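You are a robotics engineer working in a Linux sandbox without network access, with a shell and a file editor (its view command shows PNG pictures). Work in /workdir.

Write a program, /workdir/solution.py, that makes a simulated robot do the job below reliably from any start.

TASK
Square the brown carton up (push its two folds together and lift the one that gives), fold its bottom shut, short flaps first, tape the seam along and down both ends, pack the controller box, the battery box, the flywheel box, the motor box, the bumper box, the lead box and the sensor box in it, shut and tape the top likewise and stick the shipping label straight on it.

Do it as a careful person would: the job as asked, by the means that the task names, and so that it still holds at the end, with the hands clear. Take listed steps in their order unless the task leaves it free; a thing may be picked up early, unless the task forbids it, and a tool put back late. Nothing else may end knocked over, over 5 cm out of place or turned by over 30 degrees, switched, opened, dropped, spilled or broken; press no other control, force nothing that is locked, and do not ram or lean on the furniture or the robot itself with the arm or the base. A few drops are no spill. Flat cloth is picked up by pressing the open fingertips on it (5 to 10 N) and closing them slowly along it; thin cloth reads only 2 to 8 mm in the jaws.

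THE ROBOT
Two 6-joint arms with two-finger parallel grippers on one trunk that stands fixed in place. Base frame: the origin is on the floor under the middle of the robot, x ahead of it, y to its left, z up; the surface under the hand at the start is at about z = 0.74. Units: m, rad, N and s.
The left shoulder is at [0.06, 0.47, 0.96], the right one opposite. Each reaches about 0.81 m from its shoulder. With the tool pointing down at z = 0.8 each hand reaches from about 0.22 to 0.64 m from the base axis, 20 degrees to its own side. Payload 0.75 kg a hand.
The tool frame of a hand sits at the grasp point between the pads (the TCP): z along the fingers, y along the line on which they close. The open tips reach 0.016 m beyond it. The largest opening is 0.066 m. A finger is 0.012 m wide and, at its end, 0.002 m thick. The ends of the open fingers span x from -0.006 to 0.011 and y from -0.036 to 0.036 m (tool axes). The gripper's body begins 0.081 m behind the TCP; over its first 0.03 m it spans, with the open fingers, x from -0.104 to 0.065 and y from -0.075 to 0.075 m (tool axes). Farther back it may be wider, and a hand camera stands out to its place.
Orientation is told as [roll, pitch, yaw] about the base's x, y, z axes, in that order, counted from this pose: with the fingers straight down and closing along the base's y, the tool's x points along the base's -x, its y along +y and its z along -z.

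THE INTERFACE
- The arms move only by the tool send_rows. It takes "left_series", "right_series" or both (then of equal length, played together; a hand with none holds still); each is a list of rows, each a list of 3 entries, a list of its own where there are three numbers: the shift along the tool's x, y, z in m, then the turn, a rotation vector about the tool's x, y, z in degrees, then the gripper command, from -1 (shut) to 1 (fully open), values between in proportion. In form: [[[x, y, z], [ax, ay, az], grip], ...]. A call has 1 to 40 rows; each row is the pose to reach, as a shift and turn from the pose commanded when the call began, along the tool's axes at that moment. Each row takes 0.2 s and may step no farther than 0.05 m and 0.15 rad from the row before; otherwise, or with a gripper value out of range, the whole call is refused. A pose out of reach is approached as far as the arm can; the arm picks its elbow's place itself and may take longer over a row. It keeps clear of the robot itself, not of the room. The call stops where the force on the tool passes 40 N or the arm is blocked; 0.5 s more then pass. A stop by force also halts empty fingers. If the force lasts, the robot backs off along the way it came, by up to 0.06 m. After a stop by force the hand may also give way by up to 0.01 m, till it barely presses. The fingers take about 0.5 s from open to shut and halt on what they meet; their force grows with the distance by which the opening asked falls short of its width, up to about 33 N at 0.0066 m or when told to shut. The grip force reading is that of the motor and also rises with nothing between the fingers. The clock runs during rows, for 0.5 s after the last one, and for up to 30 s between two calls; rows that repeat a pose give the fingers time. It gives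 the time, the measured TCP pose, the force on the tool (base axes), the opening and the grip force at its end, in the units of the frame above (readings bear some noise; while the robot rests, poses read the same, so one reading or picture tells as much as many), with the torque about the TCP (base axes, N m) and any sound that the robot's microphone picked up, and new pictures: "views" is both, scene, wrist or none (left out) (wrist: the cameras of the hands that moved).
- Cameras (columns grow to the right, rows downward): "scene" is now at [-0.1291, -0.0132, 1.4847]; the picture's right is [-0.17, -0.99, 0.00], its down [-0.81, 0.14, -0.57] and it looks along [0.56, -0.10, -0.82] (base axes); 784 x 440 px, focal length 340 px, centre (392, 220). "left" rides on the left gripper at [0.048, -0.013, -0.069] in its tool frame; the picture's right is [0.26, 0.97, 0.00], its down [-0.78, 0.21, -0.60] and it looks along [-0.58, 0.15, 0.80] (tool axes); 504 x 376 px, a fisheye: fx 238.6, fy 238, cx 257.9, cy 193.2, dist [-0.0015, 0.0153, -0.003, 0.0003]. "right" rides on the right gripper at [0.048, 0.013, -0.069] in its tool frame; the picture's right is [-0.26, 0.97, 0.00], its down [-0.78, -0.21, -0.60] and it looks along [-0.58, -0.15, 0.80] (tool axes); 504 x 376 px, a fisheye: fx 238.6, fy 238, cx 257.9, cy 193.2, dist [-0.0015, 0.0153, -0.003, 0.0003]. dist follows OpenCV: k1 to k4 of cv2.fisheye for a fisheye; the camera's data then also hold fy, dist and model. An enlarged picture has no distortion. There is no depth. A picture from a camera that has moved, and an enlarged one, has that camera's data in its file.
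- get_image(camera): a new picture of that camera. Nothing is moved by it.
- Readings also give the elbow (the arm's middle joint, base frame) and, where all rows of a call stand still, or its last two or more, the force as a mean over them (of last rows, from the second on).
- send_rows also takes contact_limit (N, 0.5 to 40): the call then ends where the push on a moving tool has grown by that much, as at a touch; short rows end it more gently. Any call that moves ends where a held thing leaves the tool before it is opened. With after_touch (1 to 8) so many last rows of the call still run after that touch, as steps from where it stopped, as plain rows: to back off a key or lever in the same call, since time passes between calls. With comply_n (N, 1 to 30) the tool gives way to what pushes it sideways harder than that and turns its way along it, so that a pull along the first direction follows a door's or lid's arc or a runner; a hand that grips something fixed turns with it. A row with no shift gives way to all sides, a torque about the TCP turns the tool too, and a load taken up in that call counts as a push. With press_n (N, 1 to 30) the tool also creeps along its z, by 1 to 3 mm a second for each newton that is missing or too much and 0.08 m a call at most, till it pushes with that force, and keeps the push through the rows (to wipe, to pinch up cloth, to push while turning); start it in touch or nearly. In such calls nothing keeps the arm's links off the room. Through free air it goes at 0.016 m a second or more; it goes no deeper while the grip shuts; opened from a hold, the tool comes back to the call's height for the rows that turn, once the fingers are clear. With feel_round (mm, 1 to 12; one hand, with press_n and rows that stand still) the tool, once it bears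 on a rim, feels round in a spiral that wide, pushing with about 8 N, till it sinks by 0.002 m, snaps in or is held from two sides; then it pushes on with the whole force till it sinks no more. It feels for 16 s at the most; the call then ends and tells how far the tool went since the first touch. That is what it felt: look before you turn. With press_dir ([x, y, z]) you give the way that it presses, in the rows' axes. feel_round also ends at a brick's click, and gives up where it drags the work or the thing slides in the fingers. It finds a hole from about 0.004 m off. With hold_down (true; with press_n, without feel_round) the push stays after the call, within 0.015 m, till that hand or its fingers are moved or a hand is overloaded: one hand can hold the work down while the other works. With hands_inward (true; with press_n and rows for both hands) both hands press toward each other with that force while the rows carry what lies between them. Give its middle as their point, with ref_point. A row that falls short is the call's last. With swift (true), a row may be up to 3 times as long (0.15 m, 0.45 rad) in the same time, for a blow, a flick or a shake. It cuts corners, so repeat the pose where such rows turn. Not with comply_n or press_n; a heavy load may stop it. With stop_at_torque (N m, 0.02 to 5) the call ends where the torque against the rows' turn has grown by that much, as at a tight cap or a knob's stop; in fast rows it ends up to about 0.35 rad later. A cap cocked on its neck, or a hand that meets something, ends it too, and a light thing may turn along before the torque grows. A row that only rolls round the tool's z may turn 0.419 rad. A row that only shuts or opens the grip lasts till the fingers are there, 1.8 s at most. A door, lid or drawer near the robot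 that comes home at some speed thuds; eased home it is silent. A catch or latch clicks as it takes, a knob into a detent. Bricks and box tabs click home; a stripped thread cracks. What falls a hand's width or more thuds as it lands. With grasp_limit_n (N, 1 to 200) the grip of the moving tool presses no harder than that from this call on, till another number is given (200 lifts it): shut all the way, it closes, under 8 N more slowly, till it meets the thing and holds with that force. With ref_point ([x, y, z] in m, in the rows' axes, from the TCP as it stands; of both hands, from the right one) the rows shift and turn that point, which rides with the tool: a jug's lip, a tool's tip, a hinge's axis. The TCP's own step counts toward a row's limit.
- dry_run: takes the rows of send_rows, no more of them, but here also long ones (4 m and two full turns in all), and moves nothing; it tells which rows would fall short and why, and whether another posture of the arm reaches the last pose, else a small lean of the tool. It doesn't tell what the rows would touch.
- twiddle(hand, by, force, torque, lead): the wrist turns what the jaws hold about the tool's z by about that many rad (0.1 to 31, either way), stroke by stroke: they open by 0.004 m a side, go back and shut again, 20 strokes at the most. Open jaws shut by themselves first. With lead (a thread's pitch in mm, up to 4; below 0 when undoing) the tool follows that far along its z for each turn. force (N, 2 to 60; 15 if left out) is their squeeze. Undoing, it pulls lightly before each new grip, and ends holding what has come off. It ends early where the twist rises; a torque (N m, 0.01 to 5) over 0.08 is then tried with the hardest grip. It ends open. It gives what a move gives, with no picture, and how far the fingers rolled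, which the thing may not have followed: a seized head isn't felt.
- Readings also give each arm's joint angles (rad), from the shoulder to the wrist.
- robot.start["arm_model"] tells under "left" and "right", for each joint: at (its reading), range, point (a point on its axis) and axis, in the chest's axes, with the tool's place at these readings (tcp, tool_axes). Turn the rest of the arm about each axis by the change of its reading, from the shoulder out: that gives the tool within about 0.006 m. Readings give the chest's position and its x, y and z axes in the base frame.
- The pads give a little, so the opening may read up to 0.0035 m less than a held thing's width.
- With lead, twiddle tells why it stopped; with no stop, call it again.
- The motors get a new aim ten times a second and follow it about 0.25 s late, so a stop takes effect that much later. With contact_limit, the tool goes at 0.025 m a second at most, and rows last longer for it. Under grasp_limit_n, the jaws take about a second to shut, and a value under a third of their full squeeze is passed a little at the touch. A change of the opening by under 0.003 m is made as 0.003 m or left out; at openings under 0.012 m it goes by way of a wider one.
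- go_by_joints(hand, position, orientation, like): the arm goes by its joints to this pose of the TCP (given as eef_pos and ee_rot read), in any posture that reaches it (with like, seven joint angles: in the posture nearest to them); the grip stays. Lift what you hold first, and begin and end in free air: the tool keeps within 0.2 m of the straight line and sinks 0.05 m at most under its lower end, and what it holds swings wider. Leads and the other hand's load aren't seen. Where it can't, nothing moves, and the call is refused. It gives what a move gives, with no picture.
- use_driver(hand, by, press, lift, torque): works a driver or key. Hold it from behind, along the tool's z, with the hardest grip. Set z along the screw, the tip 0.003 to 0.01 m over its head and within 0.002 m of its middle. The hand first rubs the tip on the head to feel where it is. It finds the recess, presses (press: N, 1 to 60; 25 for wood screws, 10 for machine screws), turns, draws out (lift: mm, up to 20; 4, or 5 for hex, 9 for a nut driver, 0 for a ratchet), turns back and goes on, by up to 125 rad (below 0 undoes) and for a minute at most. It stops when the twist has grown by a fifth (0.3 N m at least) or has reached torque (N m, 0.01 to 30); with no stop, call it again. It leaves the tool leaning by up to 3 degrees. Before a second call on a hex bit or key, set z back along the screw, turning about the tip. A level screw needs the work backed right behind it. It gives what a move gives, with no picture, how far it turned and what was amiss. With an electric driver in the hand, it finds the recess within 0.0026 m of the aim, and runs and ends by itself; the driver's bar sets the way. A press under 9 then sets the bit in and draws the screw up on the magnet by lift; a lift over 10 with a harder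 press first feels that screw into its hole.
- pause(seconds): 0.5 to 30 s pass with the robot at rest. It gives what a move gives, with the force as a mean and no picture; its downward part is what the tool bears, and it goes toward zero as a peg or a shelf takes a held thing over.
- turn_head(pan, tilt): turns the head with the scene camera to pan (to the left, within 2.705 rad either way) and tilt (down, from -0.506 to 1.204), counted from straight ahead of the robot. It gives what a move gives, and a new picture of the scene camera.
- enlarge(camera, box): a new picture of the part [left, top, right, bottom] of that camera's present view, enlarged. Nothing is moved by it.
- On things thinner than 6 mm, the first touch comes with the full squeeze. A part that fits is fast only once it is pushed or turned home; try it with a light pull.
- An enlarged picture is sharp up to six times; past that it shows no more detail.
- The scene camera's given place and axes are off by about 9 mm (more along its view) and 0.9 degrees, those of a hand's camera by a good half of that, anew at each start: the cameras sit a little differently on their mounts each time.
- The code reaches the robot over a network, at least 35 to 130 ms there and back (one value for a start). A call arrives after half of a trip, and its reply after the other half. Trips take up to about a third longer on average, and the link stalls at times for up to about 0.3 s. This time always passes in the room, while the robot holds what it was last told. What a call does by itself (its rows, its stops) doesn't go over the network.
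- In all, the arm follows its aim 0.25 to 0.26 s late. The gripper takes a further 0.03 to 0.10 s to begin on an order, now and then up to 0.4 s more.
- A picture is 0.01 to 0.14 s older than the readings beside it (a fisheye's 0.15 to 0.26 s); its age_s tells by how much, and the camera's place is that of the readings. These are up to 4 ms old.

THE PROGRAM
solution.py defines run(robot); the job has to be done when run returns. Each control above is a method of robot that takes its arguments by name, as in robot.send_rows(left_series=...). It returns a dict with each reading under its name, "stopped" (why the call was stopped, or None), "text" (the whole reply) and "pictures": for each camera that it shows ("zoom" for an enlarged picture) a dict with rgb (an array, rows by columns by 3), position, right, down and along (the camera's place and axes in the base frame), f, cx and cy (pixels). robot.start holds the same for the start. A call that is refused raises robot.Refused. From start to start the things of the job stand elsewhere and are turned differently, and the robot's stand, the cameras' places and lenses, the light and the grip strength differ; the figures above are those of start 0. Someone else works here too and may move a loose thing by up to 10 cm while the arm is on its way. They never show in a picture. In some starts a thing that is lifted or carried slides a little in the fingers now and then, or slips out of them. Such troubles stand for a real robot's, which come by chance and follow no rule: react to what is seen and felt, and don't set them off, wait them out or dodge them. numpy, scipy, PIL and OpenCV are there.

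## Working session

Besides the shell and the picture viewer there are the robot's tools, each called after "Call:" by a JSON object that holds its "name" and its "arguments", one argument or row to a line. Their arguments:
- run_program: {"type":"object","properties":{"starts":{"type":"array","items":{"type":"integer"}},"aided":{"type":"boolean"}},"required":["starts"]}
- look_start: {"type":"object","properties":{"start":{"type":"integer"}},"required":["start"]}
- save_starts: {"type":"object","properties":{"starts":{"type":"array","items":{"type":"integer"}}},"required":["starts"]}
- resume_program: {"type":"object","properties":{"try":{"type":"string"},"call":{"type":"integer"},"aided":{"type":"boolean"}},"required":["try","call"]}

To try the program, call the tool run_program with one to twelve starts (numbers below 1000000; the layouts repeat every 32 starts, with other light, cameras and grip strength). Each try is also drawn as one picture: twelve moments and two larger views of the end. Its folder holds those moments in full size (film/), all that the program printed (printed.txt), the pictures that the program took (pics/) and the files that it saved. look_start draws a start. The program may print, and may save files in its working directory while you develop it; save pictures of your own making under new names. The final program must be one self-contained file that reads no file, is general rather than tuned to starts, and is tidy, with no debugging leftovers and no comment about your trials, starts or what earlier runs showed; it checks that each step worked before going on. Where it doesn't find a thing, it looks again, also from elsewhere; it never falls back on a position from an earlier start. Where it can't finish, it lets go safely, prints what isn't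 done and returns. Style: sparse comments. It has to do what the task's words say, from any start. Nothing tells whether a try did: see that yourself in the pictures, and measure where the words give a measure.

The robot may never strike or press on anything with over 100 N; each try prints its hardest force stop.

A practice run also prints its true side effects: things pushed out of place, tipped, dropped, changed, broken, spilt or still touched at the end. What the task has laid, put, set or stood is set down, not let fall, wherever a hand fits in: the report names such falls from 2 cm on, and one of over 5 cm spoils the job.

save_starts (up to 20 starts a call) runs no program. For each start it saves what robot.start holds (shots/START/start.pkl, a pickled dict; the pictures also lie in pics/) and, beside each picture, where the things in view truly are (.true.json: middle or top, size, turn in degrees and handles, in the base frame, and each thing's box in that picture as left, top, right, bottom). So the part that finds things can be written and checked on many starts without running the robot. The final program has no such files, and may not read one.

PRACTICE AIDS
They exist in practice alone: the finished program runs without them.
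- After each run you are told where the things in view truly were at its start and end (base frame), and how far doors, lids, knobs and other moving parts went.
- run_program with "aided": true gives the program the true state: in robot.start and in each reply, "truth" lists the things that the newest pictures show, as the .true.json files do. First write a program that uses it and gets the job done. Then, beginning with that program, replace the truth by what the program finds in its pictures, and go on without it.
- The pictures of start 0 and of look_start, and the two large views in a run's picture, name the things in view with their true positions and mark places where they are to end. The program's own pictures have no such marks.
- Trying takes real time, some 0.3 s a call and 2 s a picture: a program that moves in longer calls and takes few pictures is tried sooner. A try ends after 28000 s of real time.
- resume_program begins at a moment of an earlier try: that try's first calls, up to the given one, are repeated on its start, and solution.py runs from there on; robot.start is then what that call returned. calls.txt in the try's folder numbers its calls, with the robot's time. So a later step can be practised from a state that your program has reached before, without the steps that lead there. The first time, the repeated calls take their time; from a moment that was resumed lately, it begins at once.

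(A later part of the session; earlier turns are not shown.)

```bash
cd /workdir && cat src/job.py; cat src/base0.py
```

```text
# ------------------------------------------------------------------ the job

BODY = vec(0.248, 0.178, 0.109)
STATIONS = {  # x, y and axis of the carton, and the least distance of its middle from the table's near edge
    "open": (0.395, -0.11, -92, 0.0), "stand": (0.35, -0.05, 105, 0.09), "tape": (0.395, -0.14, 125, 0.115),
    "turn": (0.455, -0.05, 95, 0.172), "pack": (0.37, 0.0, 122, 0.095), "label": (0.37, -0.025, 119, 0.11)}
STACKS = ((-0.07, 26, 0.024), (0.007, 8, 0.0), (0.078, -14, -0.02))  # place on the carton's axis; the hand's lean and offset there
STACK_OF = dict(zip(BOXES, (0, 0, 1, 1, 2, 2, 1)))
FLOOR = TABLE + 0.006
NOWHERE = Block(-EZ, 0, (0.01, 0.01, 0.01))


def on_table(centre, yaw, size):
    return Block((*centre[:2], TABLE + size[2] / 2), yaw, size)


def across(box, turn):
    """The width of a box between jaws that are turned so far from its length."""
    return box.size[1 - int(round(turn / 90)) % 2]


def span(box, turn, roll):
    """The widest that jaws can close on a box which they meet askew."""
    skew = rad(abs(wrap(turn, 90)))
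    return across(box, turn) / np.cos(skew) / np.cos(rad(roll)) + 0.014 * np.tan(skew)


def box_grasp(box, turn, lean, roll=0, slide=0.0):
    """The open hand round a box, its x turned from the box's length, its wrist leaning that way."""
    way = heading(box.yaw + turn)
    R = expm(way * rad(roll)) @ frame(leaning(way, lean), x=way)
    pad = box.centre + slide * way
    lowest = 0.005 + 0.01 * np.cos(rad(lean)) + 0.008 * abs(np.sin(rad(lean))) + 0.015 * abs(np.sin(rad(roll)))
    pad[2] = max(pad[2], box.top - box.size[2] + lowest)
    return Pose(pad - R @ PAD, R, min(OPEN, span(box, turn, roll) + 0.024))


def jaws(box):
    return Block(box.centre, box.yaw, (0.03, box.size[1] + 0.052, 0.1))


def pick_path(box, *how):
    grasp = box_grasp(box, *how)
    return [grasp.moved(0.025 * EZ - 0.055 * grasp.R[:, 2]), grasp.moved(0.028 * EZ), grasp, grasp.moved(0.06 * EZ)]


def put_path(box, lean, roll, slide=0.0, slant=1):
    """Down at a slant, which drags a box that hangs by one end level again; then straight up."""
    down = box_grasp(box, 0, lean, roll, slide)
    above = down.moved(0.06 * EZ)
    return [above.moved(slant * (0.015 * EZ - 2 * slide * heading(box.yaw))), down, above]


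def raking(h, box, shift, lean, twist, skew):
    """The fingertips press on a box's top and draw it along; at a low slant only a twisted hand bears on a pad."""
    toward = rot_z(rad(skew)) @ unit((shoulder(h) - box.centre) * (1, 1, 0))
    on = tip_at(vec(*box.centre[:2], box.top + 0.004), leant(toward, lean, twist), 0.008)
    return [on.moved(0.05 * EZ + 0.03 * toward), on.moved(0.012 * EZ), on.moved(push=-7 * EZ), on.moved(shift, push=-7 * EZ),
            on.moved(shift + 0.004 * EZ), on.moved(shift + 0.05 * EZ)]


class Job:
    def __init__(self, robot):
        self.rig = Rig(robot)
        self.things = self.rig.things
        self.things.update(dict.fromkeys(BOXES, NOWHERE))
        self.eyes = self.edges = self.flat = self.tube = self.carton = self.label = None
        self.gun = self.gun_home = self.gun_origin = self.gun_width = self.gun_rest = None
        self.droop, self.held, self.label_grip = 0.0, None, None
        self.holding = self.gun_out = self.cramped = False
        self.levels, self.unpacked = [FLOOR] * 3, list(BOXES)
        self.far = 0.1365

    # -------------------------------------------------------------- looking

    def calibrate(self):
        rig = self.rig
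        self.things["leaflet"] = Block((0.92, 0, 0.9), 0, (0.4, 0.7, 0.4))
        self.things["clutter"] = Block((0.55, 0, 0.78), 0, (0.7, 1.4, 0.08))
        rig.rest(*HANDS)
        eyes = self.eyes = Eyes(rig)
        for _ in range(3):
            centre, yaw, _ = eyes.scene().find_flat()
            frame_points = on_table(centre, yaw, (0.47, 0.33, 0.01)).corners()
            shots = [("scene", None, eyes.scene(frame_points))]
            centre, yaw, _ = shots[0][2].find_flat(centre, yaw)
            for h in HANDS:
                views = []
                for q in eyes.viewpoints(h, centre, 8):
                    rig.travel(h, q)
                    views.append((h, eyes.hand(h), rig.joints(h)))
                rig.rest(h)
                eyes.white[h] = np.median([view.white for _, view, _ in views], 0)
                shots += [(h, q, View(view.picture, view.position, view.axes, eyes.white[h])) for _, view, q in views]
            pickle.dump(([(h, q, v.picture) for h, q, v in shots], eyes.whole, rig.robot.truth), open("cal.dat", "wb"))  #D
            (centre, yaw), shares = eyes.calibrate(shots, centre, yaw)
            now = eyes.scene(frame_points).find_flat(centre, yaw)
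            if np.median(shares) > 0.4 and now[2] > 0.5 and norm(now[0] - centre) < 0.004:
                self.flat = now[:2]
                del self.things["clutter"]
                return
        raise Failed("the cameras cannot be calibrated on the flat carton")

    def tools(self):
        return [self.things[k] for k in ("handle", "roll", "feeder") if k in self.things]

    def floor_at(self, point):
        return TABLE + 0.011 * ("flat" in self.things and self.things["flat"].distance(vec(*point[:2], TABLE + 0.005)) < 0)

    def spot_box(self, view, name, near=None):
        cover = self.tools() + [self.things[k] for k in ("carton",) if k in self.things]
        box, share = view.find_box(name, near, TABLE if near is None else self.floor_at(near), cover)
        if near is None and box and self.floor_at(box.centre) > TABLE:
            box, share = view.find_box(name, box.centre, self.floor_at(box.centre))
        cmp_box(self.rig, name, box, share, near is not None)  #D
        if share > 0.5:
            self.things[name] = box
        return share > 0.5

    def see_boxes(self):
        self.rig.rest(*HANDS)
        views = [self.eyes.scene(cuboid((0.24, 0.72), ys, (TABLE,))) for ys in ((-0.2, self.edges[1]), (-0.66, 0.0))]
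        for name in self.unpacked:
            if not (self.held and name == self.held[1]):
                any(self.spot_box(view, name) for view in views)

    def survey(self):
        """Finds the table's edges and all the things of the job."""
        eyes = self.eyes
        ends, side = eyes.scene().find_table()
        self.edges = ends[:, 0].max(), side
        self.note_flat(eyes.scene(on_table(*self.flat, (0.6, 0.46, 0.01)).corners()))
        right = eyes.scene(cuboid((0.26, 0.8), (-0.66, 0.0), (TABLE, TABLE + 0.08)))
        self.note_gun(right)
        self.note_label(right)
        self.see_boxes()
        self.seek_lost()
        cmp_all(self)  #D

    def note_flat(self, view):
        centre, yaw, share = view.find_flat()
        if share < 0.45:
            raise Failed("the flat carton is not to be seen")
        self.flat, self.things["flat"] = (centre, yaw), on_table(centre, yaw, (0.41, 0.273, 0.012))
        self.tube = centre - 0.085 * heading(yaw), yaw, 2

    def note_gun(self, view):
        """Less of the gun need be seen where it is known to lie, as the carton may hide its roll."""
        centre, yaw, share = view.find_gun()
        found = share > 0.4 or share > 0.28 and bool(self.gun) and norm(centre - self.gun[0]) < 0.015 and abs(yaw - self.gun[1]) < 6
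        if found:
            self.gun = centre, yaw
            self.things["handle"] = on_table(centre, yaw, (0.13, 0.024, 0.046))
            self.things["roll"] = on_table(centre + rot_z(rad(yaw)) @ vec(0.155, 0.013, 0), yaw, (0.175, 0.115, 0.06))
        return found

    def note_fallen_gun(self, *views):
        """Where little of the gun is seen, the right hand's camera adds a look from above."""
        area, centre, yaw, rest = find_fallen_gun(views, self.things.get("carton", NOWHERE), self.gun[0] if views[1:] else None)
        if area > 0.002:
            self.gun, self.gun_rest = (centre, yaw), rest
            handle, *others = fallen_gun(*rest)
            for name, piece in (("handle", handle), ("roll", np.vstack(others[:2]))):
                low, high = piece.min(0) * (1, 1, 0), piece.max(0)
                self.things[name] = on_table(centre + rot_z(rad(yaw)) @ (low + high) * (0.5, 0.5, 0), yaw, high - low)
            if area < 0.01 and len(views) == 1:
                with contextlib.suppress(Failed):
                    above = self.eyes.peer("right", centre + 0.06 * (heading(yaw) + EZ), vec(0.15, 0, -1), 0.35, (0.26, 0.36))
                    self.rig.rest("right")
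                    return self.note_fallen_gun(*views, above)
        return area * len(views) > 0.006

    def note_label(self, view):
        centre, yaw, share = view.find_label(self.label)
        if share > 0.5:
            self.label = centre, yaw
            self.things["feeder"] = on_table(centre + 0.013 * heading(yaw + 90), yaw, (0.135, 0.155, 0.085))
        return share > 0.5

    def search_table(self, found, what):
        """Looks all over the table, with the arms out of the way and then with the hands' cameras."""
        self.unhand()
        self.rig.rest(*HANDS)
        for y in (0.3, -0.05, -0.4):
            if found(self.eyes.scene(cuboid((0.22, 0.8), (y - 0.33, y + 0.33), (TABLE,)))):
                return
        for h, x, y in (("left", 0.45, 0.3), ("left", 0.55, 0.05), ("right", 0.55, -0.15), ("right", 0.45, -0.4)):
            seen = found(self.eyes.peer(h, vec(x, y, TABLE), vec(0.2, 0, -1), 0.4, (0.25, 0.38)))
            self.rig.rest(h)
            if seen:
                return
        raise Failed(f"the {what} is not to be seen")

    def seek_lost(self):
        for name in self.unpacked:
            if self.things[name] is NOWHERE and not (self.held and name == self.held[1]):
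                self.search_table(lambda view: self.spot_box(view, name), name + " box")

    def seek_box(self, name):
        self.things[name] = NOWHERE
        self.see_boxes()
        self.seek_lost()

    # -------------------------------------------------------------- boxes

    def grasps(self, h, name, askew=False):
        box = self.things[name]
        tilts = list(itertools.product((0, -15, 15, -30, 30), (0, -12, 12))) if askew else [(0, 0)]
        options = [(turn + skew, lean, roll) for turn in (0, 90, 180, 270) for skew, roll in tilts
                   for lean in (-30, -20, -10, 0, 10, 20, 30, 38, 45) if span(box, turn + skew, roll) < 0.0605]
        return self.rig.ranked(h, lambda *how: pick_path(box, *how), options, ignore=(name, "flat", "leaflet", OTHER[h]),
                               cost=lambda turn, lean, roll: 0.015 * abs(wrap(turn, 90)) + 0.003 * abs(lean) + 0.03 * abs(roll))

    def packing_grasps(self, name, box):
        """Grasps with which the left hand can put this box on its stack."""
        _, lean, slide = STACKS[STACK_OF[name]]
        width = max(k for k in box.size[:2] if k < 0.0605)
        options = [(turn, lean + more, 0, slide) for turn in (0, 90, 180, 270) for more in (0, -3, 3) if across(box, turn) == width]
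        return self.rig.ranked("left", lambda *how: pick_path(box, *how), options, ignore=(name, "leaflet", "right"),
                               cost=lambda turn, tilt, *_: 0.03 * abs(tilt - lean))

    def holds(self, h, box, how):
        return across(box, how[0]) - 0.006 < self.rig.width(h) < span(box, how[0], how[2]) + 0.003

    def take(self, h, name, how, q):
        """Takes a box up; False if it is no longer where it was, or not in the jaws."""
        rig, planned = self.rig, self.things[name]
        rig.grip(**{h: box_grasp(planned, *how).gap})
        rig.travel(h, q)
        if not self.spot_box(self.eyes.hand(h), name, planned.centre):
            self.seek_box(name)
            return False
        box = self.things[name]
        turned = wrap(box.yaw - planned.yaw, 90 if box.size[0] == box.size[1] else 180)
        if box.size[2] != planned.size[2] or abs(turned) > 15:
            return False
        box = Block(box.centre, planned.yaw + turned, box.size)
        _, above, grasp, lifted = pick_path(box, *how)
        rig.move(**{h: above}, shift=0.012)
        rig.settle(h)
        if rig.move(**{h: grasp}, shift=0.007):
            rig.grip(3, **{h: SHUT})
        cmp_grasp(rig, h, name, box, how)  #D
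        width = across(box, how[0])
        holds = self.holds(h, box, how)
        rig.move(**{h: lifted.moved(gap=SHUT) if holds else [rig.aim(h).moved(gap=grasp.gap), lifted]}, shift=0.012)
        if not (holds and self.holds(h, box, how)):
            self.seek_box(name)
            return False
        home = Block(box.centre, box.yaw + 90 * round(how[0] / 90), (box.size[:2].sum() - width, width, box.size[2]))
        self.held = h, name, home, how[1:]
        self.things[name] = NOWHERE
        rig.arm[h].carry([(*PAD, norm(home.corners() - grasp.p - grasp.R @ PAD).max() - 0.005)], weight=0.8)
        return True

    def holds_box(self):
        h, _, home, _ = self.held
        return self.rig.width(h) > home.size[1] - 0.008

    def release(self, spot, down):
        h, name, *_ = self.held
        self.rig.arm[h].carry()
        self.rig.grip(2, **{h: down.gap})
        self.things[name], self.held = spot, None

    def put(self, spot=None):
        """Sets the box in the hand down, or back where it was if something is in the way; looks for it if it was lost."""
        rig, (h, name, home, how) = self.rig, self.held
        inward = unit((shoulder(h) - home.centre) * (1, 1, 0))
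        nearer = [Block(home.centre + by * inward, home.yaw, home.size) for by in (0.025, 0.05)]
        nearer = [p for p in nearer if self.rim(p) > 0.02 and all(min(jaws(p).gap(b), p.gap(b) - 0.012) > 0 for b in self.things.values())]
        places = [spot] if spot else [home, *nearer]
        (place, slant), q = rig.choose(h, lambda place, slant: put_path(place, *how, slant=slant), itertools.product(places, (1, 0)),
                                       lambda place, slant: places.index(place) - 4 * slant, ("table", *self.things))
        start, down, above = put_path(place, *how, slant=slant)
        rig.travel(h, q, pace=0.8)
        rig.settle(h, tries=1)
        for share in (0.6, 0.48, 0.36, 0.24, 0.12):
            if self.holds_box():
                rig.move(**{h: down.moved(share * (start.p - down.p), SHUT)}, shift=0.006)
            if spot and self.holds_box() and rig.pose(h).p[2] - down.p[2] > max(0.075 * share + 0.009, 0.016):
                log("   put blocked", share, rig.lag(h))  #D
                rig.move(**{h: start.moved(gap=SHUT)}, shift=0.01)
                self.put()
                self.see_boxes()
                return
        if self.holds_box():
            rig.lower(h, down, (0.004, 0, -0.004))
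        placed = self.holds_box()
        self.release(place, down)
        rig.move(**{h: above}, shift=0.012)
        cmp_box(rig, name, place, 1, "put")  #D
        if not placed:
            self.seek_box(name)

    def shift_box(self, h, name, spots, askew=False):
        """Moves a box to the first of the spots (centre, yaw) that suits; False if there is none."""
        box, rig = self.things[name], self.rig
        others = [self.things[k] for k in self.unpacked if k != name]
        for how, q in self.grasps(h, name, askew)[:6]:
            width = across(box, how[0])
            size = vec(box.size[:2].sum() - width, width, box.size[2])
            for centre, yaw in spots:
                spot = Block((*centre[:2], self.floor_at(centre) + size[2] / 2), yaw, size)
                if any(min(jaws(spot).gap(b), jaws(b).gap(spot)) < 0 or spot.gap(b) < 0.012 for b in others):
                    continue
                if rig.rate(h, put_path(spot, *how[1:]), ignore=(name, "flat", OTHER[h]))[0] > 1.6:
                    log("shift", name, h, how, spot.centre, yaw)  #D
                    rig.rest(OTHER[h])
                    if self.take(h, name, how, q):
                        self.put(spot)
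                    return True
        return False

    def rim(self, spot):
        """How far a box lies within the table's near and left edges."""
        return min(spot.corners()[:, 0].min() - self.edges[0], self.edges[1] - spot.corners()[:, 1].max())

    def rake(self, h, name):
        """Draws a box that cannot be grasped nearer, or away from its neighbours; False if there is no room for that."""
        rig, box = self.rig, self.things[name]
        others = [b for k, b in self.things.items() if k not in (name, "leaflet") and b is not NOWHERE]

        def room(shift):
            spot = Block(box.centre + shift, box.yaw, box.size)
            return min(0.035, self.rim(spot) - 0.01, *(spot.gap(b) for b in others))

        def gain(shift):
            reach = np.maximum(norm((box.centre + [0 * shift, shift] - shoulder(h))[:, :2]), 0.58)
            return 1.5 * (reach[0] - reach[1]) + room(shift) - room(0) - 0.1 * norm(shift)

        slants = [(15, 0), (25, 0), (35, 0), (41, 0), *itertools.product((43, 50, 57), (-47, 47))]
        options = [(*slant, skew) for slant in slants for skew in (0, -20, 20, -35, 35)]
        shifts = [length * heading(angle) for length in (0.015, 0.03, 0.05, 0.07) for angle in range(0, 360, 15)]
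        shifts = [s for s in shifts if gain(s) > 0.012 and min(room(k * s) for k in (0.25, 0.5, 0.75, 1)) > min(room(0), 0.006)]
        for shift in sorted(shifts, key=gain, reverse=True)[:8] if self.floor_at(box.centre) == TABLE else ():
            ways = rig.ranked(h, lambda *how: raking(h, box, shift, *how), options,
                              lambda lean, twist, skew: 0.003 * (lean + abs(skew)), (name, "leaflet", OTHER[h]))
            if ways:
                path = raking(h, box, shift, *ways[0][0])
                log("rake", name, h, shift.round(3), ways[0][0])  #D
                rig.rest(OTHER[h])
                rig.enter({h: ways[0][1]}, path[0].gap)
                rig.move(**{h: path[1]}, shift=0.012)
                rig.settle(h)
                rig.move(**{h: path[2:]}, shift=0.005)
                self.seek_box(name)
                return True
        return False

    def station(self, name):
        x, y, axis, inset = STATIONS[name]
        return vec(max(x, self.edges[0] + inset), y, TABLE), axis

    def flat_way(self):
        """The places through which the flat carton goes to where it is opened, with room for a hand beside the gun."""
        (start, yaw), (goal, turned) = self.flat, self.station("open")
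        needs = (0.0, (0.43, 0.29, 0)), (0.205, (0.1, 0.11, 0))
        while any(tool.gap(on_table(goal + along * heading(turned), turned, size)) < 0 for tool in self.tools() for along, size in needs):
            goal = goal + vec(-0.001, 0.005, 0)
        y = max(start[1], goal[1])
        return [(start, yaw), (vec(start[0], y, TABLE), yaw), (vec(goal[0], y, TABLE), turned), (goal, turned)]

    def work_room(self):
        """The parts of the table that the carton and the hands will need."""
        room = [on_table(*self.station(name), BODY + (0.07, 0.07, 0)) for name in STATIONS if name != "open"]
        if self.carton:
            return room
        way = self.flat_way()
        centre, yaw = way[-1]
        return room + [on_table(centre - 0.25 * heading(yaw), yaw, (0.12, 0.15, 0.1))] + [on_table(*place, (0.43, 0.3, 0.1)) for place in way]

    def parking(self, name, room):
        """Spots outside the room, those with the most space round them and in easy reach first."""
        (near, left), spots = self.edges, []
        others = [self.things[k] for k in self.unpacked if k != name]
        for centre in cuboid(np.arange(near + 0.05, 0.68, 0.015), np.arange(0.06, min(left - 0.04, 0.58), 0.015), (0,)):
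            reach = norm(centre[:2] - shoulder("left")[:2])
            for yaw in (0, 90) if reach < 0.58 else (0, -25) if reach < 0.67 else ():
                spot = on_table(centre, yaw, self.things[name].size)
                if self.rim(spot) > 0.018 and min(spot.gap(b) for b in room) > 0.005:
                    cost = (0.4 * max(reach - 0.42, 0) - 0.1 * centre[1] - min(self.rim(spot), 0.045)
                            - min([0.04, *(spot.gap(b) for b in others)]) + 0.01 * (yaw > 0))
                    spots += [(cost, centre, yaw), (cost, centre, yaw + 180)]
        return [spot[1:] for spot in sorted(spots, key=lambda spot: spot[0])]

    def clear(self):
        """Moves the boxes out of the carton's way, to where the left hand can get them."""
        relay = [(vec(x, y, 0), yaw) for x, y in ((0.37, 0.0), (0.4, 0.02), (0.34, -0.03), (0.42, -0.03)) for yaw in range(0, 360, 30)]
        slid = False
        self.seek_lost()
        if self.flat_way()[-1][0][1] > self.station("open")[0][1] + 0.08:
            self.lay_gun_aside()
        for _ in range(30):
            room = self.work_room()
            astray = [k for k in BOXES if min(self.things[k].gap(b) for b in room) < 0 or not self.grasps("left", k)]
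            if not astray:
                self.rig.rest(*HANDS)
                before = {k: b.centre for k, b in self.things.items()}
                self.survey()
                if all(norm(self.things[k].centre - before[k]) < 0.015 for k in before):
                    return
                continue
            astray.sort(key=lambda k: (self.floor_at(self.things[k].centre) == TABLE, -self.things[k].centre[1]))
            remote = [k for k in astray if not self.grasps("left", k)]
            beside = [k for k in BOXES if any(k != a and self.things[k].gap(self.things[a]) < 0.04 for a in astray)]
            if not (any(self.shift_box("left", k, self.parking(k, room)) for k in astray)
                    or any(self.shift_box(h, k, relay, askew) for askew in (False, True) for k in remote for h in HANDS[::-1])
                    or any(self.rake(h, k) for k in remote for h in HANDS)
                    or any(self.shift_box("left", k, self.parking(k, room)) for k in beside)):
                if slid or any(self.things[k].gap(on_table(*place, (0.42, 0.28, 0))) < 0 for k in astray for place in self.flat_way()):
                    break
                slid = True
                self.slide_flat()
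        raise Failed("the boxes cannot be cleared out of the way")

    def keep_clear(self):
        """Moves boxes aside that have got into the standing carton's way."""
        self.see_boxes()
        room = self.work_room()
        for name in self.unpacked:
            if min(self.things[name].gap(b) for b in room) < -0.02:
                self.shift_box("left", name, self.parking(name, room))
        self.rig.rest("left")
import json
import numpy as np
import cv2
from scipy.spatial.transform import Rotation as Rot
np.set_printoptions(precision=4, suppress=True, linewidth=160)
R0 = np.diag([-1.0, 1.0, -1.0])
def V(*a): return np.array(a, float)
def unit(v):
    v = np.asarray(v, float); return v / np.linalg.norm(v)
def rv(v): return Rot.from_rotvec(v).as_matrix()
def logm(R): return Rot.from_matrix(R).as_rotvec()
def rpy(r, p, y): return Rot.from_euler("xyz", [r, p, y]).as_matrix() @ R0
def frame(z, x):
    z = unit(z); x = np.asarray(x, float); x = unit(x - z * (x @ z))
    return np.column_stack([x, np.cross(z, x), z])
class Bot:
    def __init__(s, robot):
        s.r = robot; s.last = robot.start
        s.cmd = {h: s.pose(h) for h in ("left", "right")}
        s.g = {h: 1.0 for h in s.cmd}
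    def pose(s, h):
        return np.array(s.last[h + "_eef_pos"]), rpy(*s.last[h + "_ee_rot"])
    def move(s, left=None, right=None, v=0.04, w=0.12, **kw):
        goals = {h: t for h, t in (("left", left), ("right", right)) if t is not None}
        n = 1
        for h, t in goals.items():
            p0, Q0 = s.cmd[h]
            n = max(n, int(np.ceil(np.linalg.norm(t[0] - p0) / v)), int(np.ceil(np.linalg.norm(logm(Q0.T @ t[1])) / w)))
        paths = {}
        for h, t in goals.items():
            p0, Q0 = s.cmd[h]; a = logm(Q0.T @ t[1]); g = t[2] if len(t) > 2 else s.g[h]
            paths[h] = [(p0 + (t[0] - p0) * k / n, Q0 @ rv(a * k / n), g) for k in range(1, n + 1)]
        return s.play(paths, **kw)
    def play(s, paths, **kw):
        n = len(next(iter(paths.values())))
        for i in range(0, n, 40):
            args = {}
            for h, P in paths.items():
                p0, Q0 = s.cmd[h]
                args[h + "_series"] = [[(Q0.T @ (p - p0)).tolist(), np.degrees(logm(Q0.T @ Q)).tolist(), float(g)] for p, Q, g in P[i:i + 40]]
            s.last = s.r.send_rows(**args, **kw)
            for h, P in paths.items():
                p, Q, g = P[i:i + 40][-1]; s.cmd[h] = (p, Q); s.g[h] = g
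            if s.last["stopped"]:
                log("STOP", s.last["stopped"])
                for h in paths: s.cmd[h] = s.pose(h)
                break
        for h in paths: s.report(h)
        return s.last
    def report(s, h):
        p, Q = s.pose(h)
        log(f"t={s.last['t']:.1f}", h, "p", p, "err", (p - s.cmd[h][0]) * 1000, "rot", np.degrees(logm(Q @ s.cmd[h][1].T)).round(1), "F", s.last[h + "_force"], "w", s.last[h + "_grip_width"], "q", s.last[h + "_joint angles"])
def project(pic, P):
    d = np.asarray(P, float) - pic["position"]
    x, y, z = d @ pic["right"], d @ pic["down"], d @ pic["along"]
    if pic.get("model") == "fisheye":
        r = np.hypot(x, y); t = np.arctan2(r, z); k = pic["dist"]
        t = t * (1 + k[0] * t**2 + k[1] * t**4 + k[2] * t**6 + k[3] * t**8)
        return np.stack([pic["cx"] + pic["f"] * t * x / r, pic["cy"] + pic["fy"] * t * y / r], -1)
    return np.stack([pic["cx"] + pic["f"] * x / z, pic["cy"] + pic["f"] * y / z], -1)
SIDE = {"left": -1.0, "right": 1.0}
LIM = np.array([[-3.054, 3.054], [-1.815, 1.2217], [0.035, 3.106], [-3.054, 3.054], [-1.832, 2.199], [-3.054, 3.054]])
def Rx(a): c, s = np.cos(a), np.sin(a); return np.array([[1, 0, 0], [0, c, -s], [0, s, c]])
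def Ry(a): c, s = np.cos(a), np.sin(a); return np.array([[c, 0, s], [0, 1, 0], [-s, 0, c]])
def Rz(a): c, s = np.cos(a), np.sin(a); return np.array([[c, -s, 0], [s, c, 0], [0, 0, 1]])
def shoulder(h): return V(0.06, -0.47 * SIDE[h], 0.96)
def fk(h, q):
    s = SIDE[h]; A = Rz(s * q[0])
    e = shoulder(h) + A @ Ry(q[1]) @ V(0.06, 0, 0.3)
    B = A @ Ry(q[1] + q[2]); w = e + B @ V(0, 0, 0.3)
    R = B @ Rz(s * q[3]) @ Ry(q[4]) @ Rz(s * q[5])
    return w + 0.1997 * R[:, 2], R, e, w
def wrap(a): return (a + np.pi) % (2 * np.pi) - np.pi
def ik(h, p, R):
    s = SIDE[h]; d = p - 0.1997 * R[:, 2] - shoulder(h)
    L1, L2, phi = np.hypot(0.06, 0.3), 0.3, np.arctan(0.2)
    c = (d @ d - L1**2 - L2**2) / (2 * L1 * L2)
    if abs(c) > 1: return []
    e = np.arccos(c); hd = np.arctan2(d[1], d[0])
    q2 = np.arctan2(np.hypot(d[0], d[1]), d[2]) - np.arctan2(L2 * np.sin(e), L1 + L2 * np.cos(e)) - phi
    M = (Rz(hd) @ Ry(q2 + e + phi)).T @ R
    b = np.arccos(np.clip(M[2, 2], -1, 1)); a = np.arctan2(M[1, 2], M[0, 2]); g = np.arctan2(M[2, 1], -M[2, 0])
    return [V(s * hd, q2, e + phi, s * a, b, s * g), V(s * hd, q2, e + phi, wrap(s * a + np.pi), -b, wrap(s * g + np.pi))]
def margin(q): return float(np.min(np.minimum(q - LIM[:, 0], LIM[:, 1] - q)))
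def reach(h, p, R):
    S = ik(h, p, R)
    return margin(S[0]) if S else -1.0
def cam_pose(h, P, d, dist):
    """best reachable hand pose whose camera looks at P along d"""
    al = V(-0.58, 0.15 if h=="left" else -0.15, 0.80); dn = V(-0.78, 0.21 if h=="left" else -0.21, -0.6)
    C = frame(al, dn); best = None
    for a in np.radians(np.arange(0, 360, 10)):
        Q = frame(d, V(1, 0.01, 0.02)) @ Rz(a) @ C.T
        p = P - unit(d) * dist - Q @ V(0.048, -0.013 if h=="left" else 0.013, -0.069)
        S = ik(h, p, Q)
        if not S: continue
        m = min(margin(S[0]), 0.3) - 0.1 * abs(S[0][5]) - 0.1 * abs(S[0][3]) - (1 if margin(S[0]) < 0.03 or p[2] < 0.84 else 0)
        if best is None or m > best[0]: best = (m, p, Q)
    return best
def log(*a):
    with open("log.txt", "a") as f: print(*a, file=f)
def zoom(robot, sc, P, w):
    u = project(sc, P)
    x = int(np.clip(u[0], w, 784 - w)); hh = int(w * 0.56); y = int(np.clip(u[1], hh, 440 - hh))
    return robot.enlarge(camera="scene", box=[x - w, y - hh, x + w, y + hh])
def tr(r, key="carton"):
    out = []
    for t in r.get("truth", []):
        if key in t["name"]:
            n = t["name"].replace("brown carton ", "").replace(" flap", "")
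            if "now" in t: out.append(f"{n}={t['now']:.0f}" + (f"@{t['centre']}" if "wall" in n else ""))
            else: out.append(f"{n}:{t.get('top', t.get('centre'))} y{t.get('yaw')} t{t.get('tilt')}")
    log("   T", "; ".join(sorted(out)))
def joints(r, h): return np.array(r[h + "_joint angles"])[[0, 1, 3, 4, 5, 6]]
def near_ik(h, p, R, q):
    S = ik(h, p, R)
    return min(S, key=lambda s: np.abs(s - q).sum()) if S else None
def jpath(h, qa, qb, g, n):
    return [fk(h, qa + (qb - qa) * k / n)[:2] + (g,) for k in range(1, n + 1)]
def jsteps(h, qa, qb, v=0.04, w=0.12):
    P = [fk(h, qa + (qb - qa) * k / 20) for k in range(21)]
    return int(np.ceil(20 * max(max(np.linalg.norm(a[0] - b[0]) / v, np.linalg.norm(logm(a[1].T @ b[1])) / w) for a, b in zip(P, P[1:])))) + 1
def jmove(b, g=None, **goals):
    q0 = {h: near_ik(h, *b.cmd[h], joints(b.last, h)) for h in goals}
    n = max(jsteps(h, q0[h], goals[h]) for h in goals)
    return b.play({h: jpath(h, q0[h], goals[h], b.g[h] if g is None else g, n) for h in goals})
```

```bash
cd /workdir && grep -n "def has_swung" -A32 src/see.py; grep -n "def cmp_held" -A16 src/dev.py; grep -h -B3 -A3 "swing" runs/1[3-5]*/log.txt | grep -E "swing|held shift" | paste - - | awk '{print}' | sort | uniq | wc -l
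```

```text
288:    def has_swung(self, name, hand, corners):
289-        """Whether the box in a hand has clearly swung round the pads; its corners are those it had in the tool frame."""
290-        field = cv2.morphologyEx(self.box_field(name), cv2.MORPH_CLOSE, np.ones((9, 9), np.uint8)) - 0.4
291-        rim = np.linspace(corners[:, None], corners, 5).reshape(-1, 3)
292-
293-        def cover(angle, slid):
294-            pixels = self.project(hand.p + ((rim - PAD) @ rot_y(rad(angle)).T + PAD + slid * EZ) @ hand.R.T)
295-            return field[cv2.fillConvexPoly(np.zeros(field.shape, np.uint8), cv2.convexHull(np.int32(pixels)), 1) > 0]
296-
297-        angles = np.arange(-72, 73, 8)
298-        scores = np.array([max(cover(angle, slid).sum() for slid in (-0.004, 0.002, 0.008)) for angle in angles]) / cover(0, 0).size
299-        log("   swing", angles[scores.argmax()], round(scores.max() - scores[np.abs(angles) < 20].max(), 3), round(scores.max(), 2))  #D
300-        return scores.max() > scores[np.abs(angles) < 20].max() + 0.025
301-
302-    def find_flat(self, centre=None, yaw=None, radius=0.024):
303-        field = self.card()
304-        if centre is None:
305-            centre, yaw = self.search(field, FLAT, vec(0.42, -0.1, TABLE), range(-138, -41, 6), 0.3, 0.02)
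306-        guess = self.search(field, FLAT, centre, yaw + np.arange(-9, 10, 3), radius, radius / 5)
307-        return self.fit(field, FLAT, *guess, reaches=(0.012, 0.006, 0.003))
308-
309-    def find_card(self, build, options, centre, yaw, enough=0.72):
310-        """The option whose shape fits the card best, near a place or else farther off: (option, centre, yaw, share)."""
311-        field = self.card()
312-
313-        def fitted(option, wide):
314-            shape = build(option)
315-            guess = self.search(field, shape, centre, yaw + np.arange(-40, 41, 10), 0.144, 0.016) if wide else (centre, yaw)
316-            guess = self.search(field, shape, guess[0], guess[1] + np.arange(-8, 9, 4), 0.024, 0.006)
317-            return (option, *self.fit(field, shape, *guess, reaches=(0.012, 0.007)))
318-
319-        near = max((fitted(option, False) for option in options), key=lambda f: f[3])
320-        if near[3] > enough:
48:def cmp_held(j):
49-    h, name, home, how = j.held; t = j.rig.robot.truth.get(name + " box"); p = j.rig.pose(h); g = box_grasp(home, 0, *how)
50-    if t: log("   held shift", (((np.array(t["centre"]) - p.p) @ p.R - (home.centre - g.p) @ g.R) * 1000).round(), "tilt", t.get("tilt"))
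51-def cmp_all(j):
52-    T = j.rig.robot.truth
53-    if not T: return
54-    out = [f"{k[:3]}{((j.things[k].centre - T[k + ' box']['centre'])[:2] * 1000).round()}{wrap(j.things[k].yaw - T[k + ' box']['yaw'], 90):.0f}" for k in BOXES if k + " box" in T]
55-    t = T.get("red tape gun")
56-    if t and j.gun: out.append(f"gun{((j.gun[0] - t['handles'][0])[:2] * 1000).round()}{j.gun[1] - t['yaw']:.0f}")
57-    t = T.get("shipping label")
58-    if t: out.append(f"label{((j.label[0] - t['centre'])[:2] * 1000).round()}{j.label[1] - t['yaw']:.0f}" if j.label else "NO LABEL")
59-    log("survey", " ".join(out), np.round(j.edges, 2))
60-def truth_of(g, name, key="now"):
61-    t = g.robot.truth.get("brown carton " + name)
62-    return None if t is None else t.get(key)
63-def cmp_tube(g, centre, yaw, shear, share):
64-    t = g.robot.truth.get("brown carton inside"); e = ""
439
```

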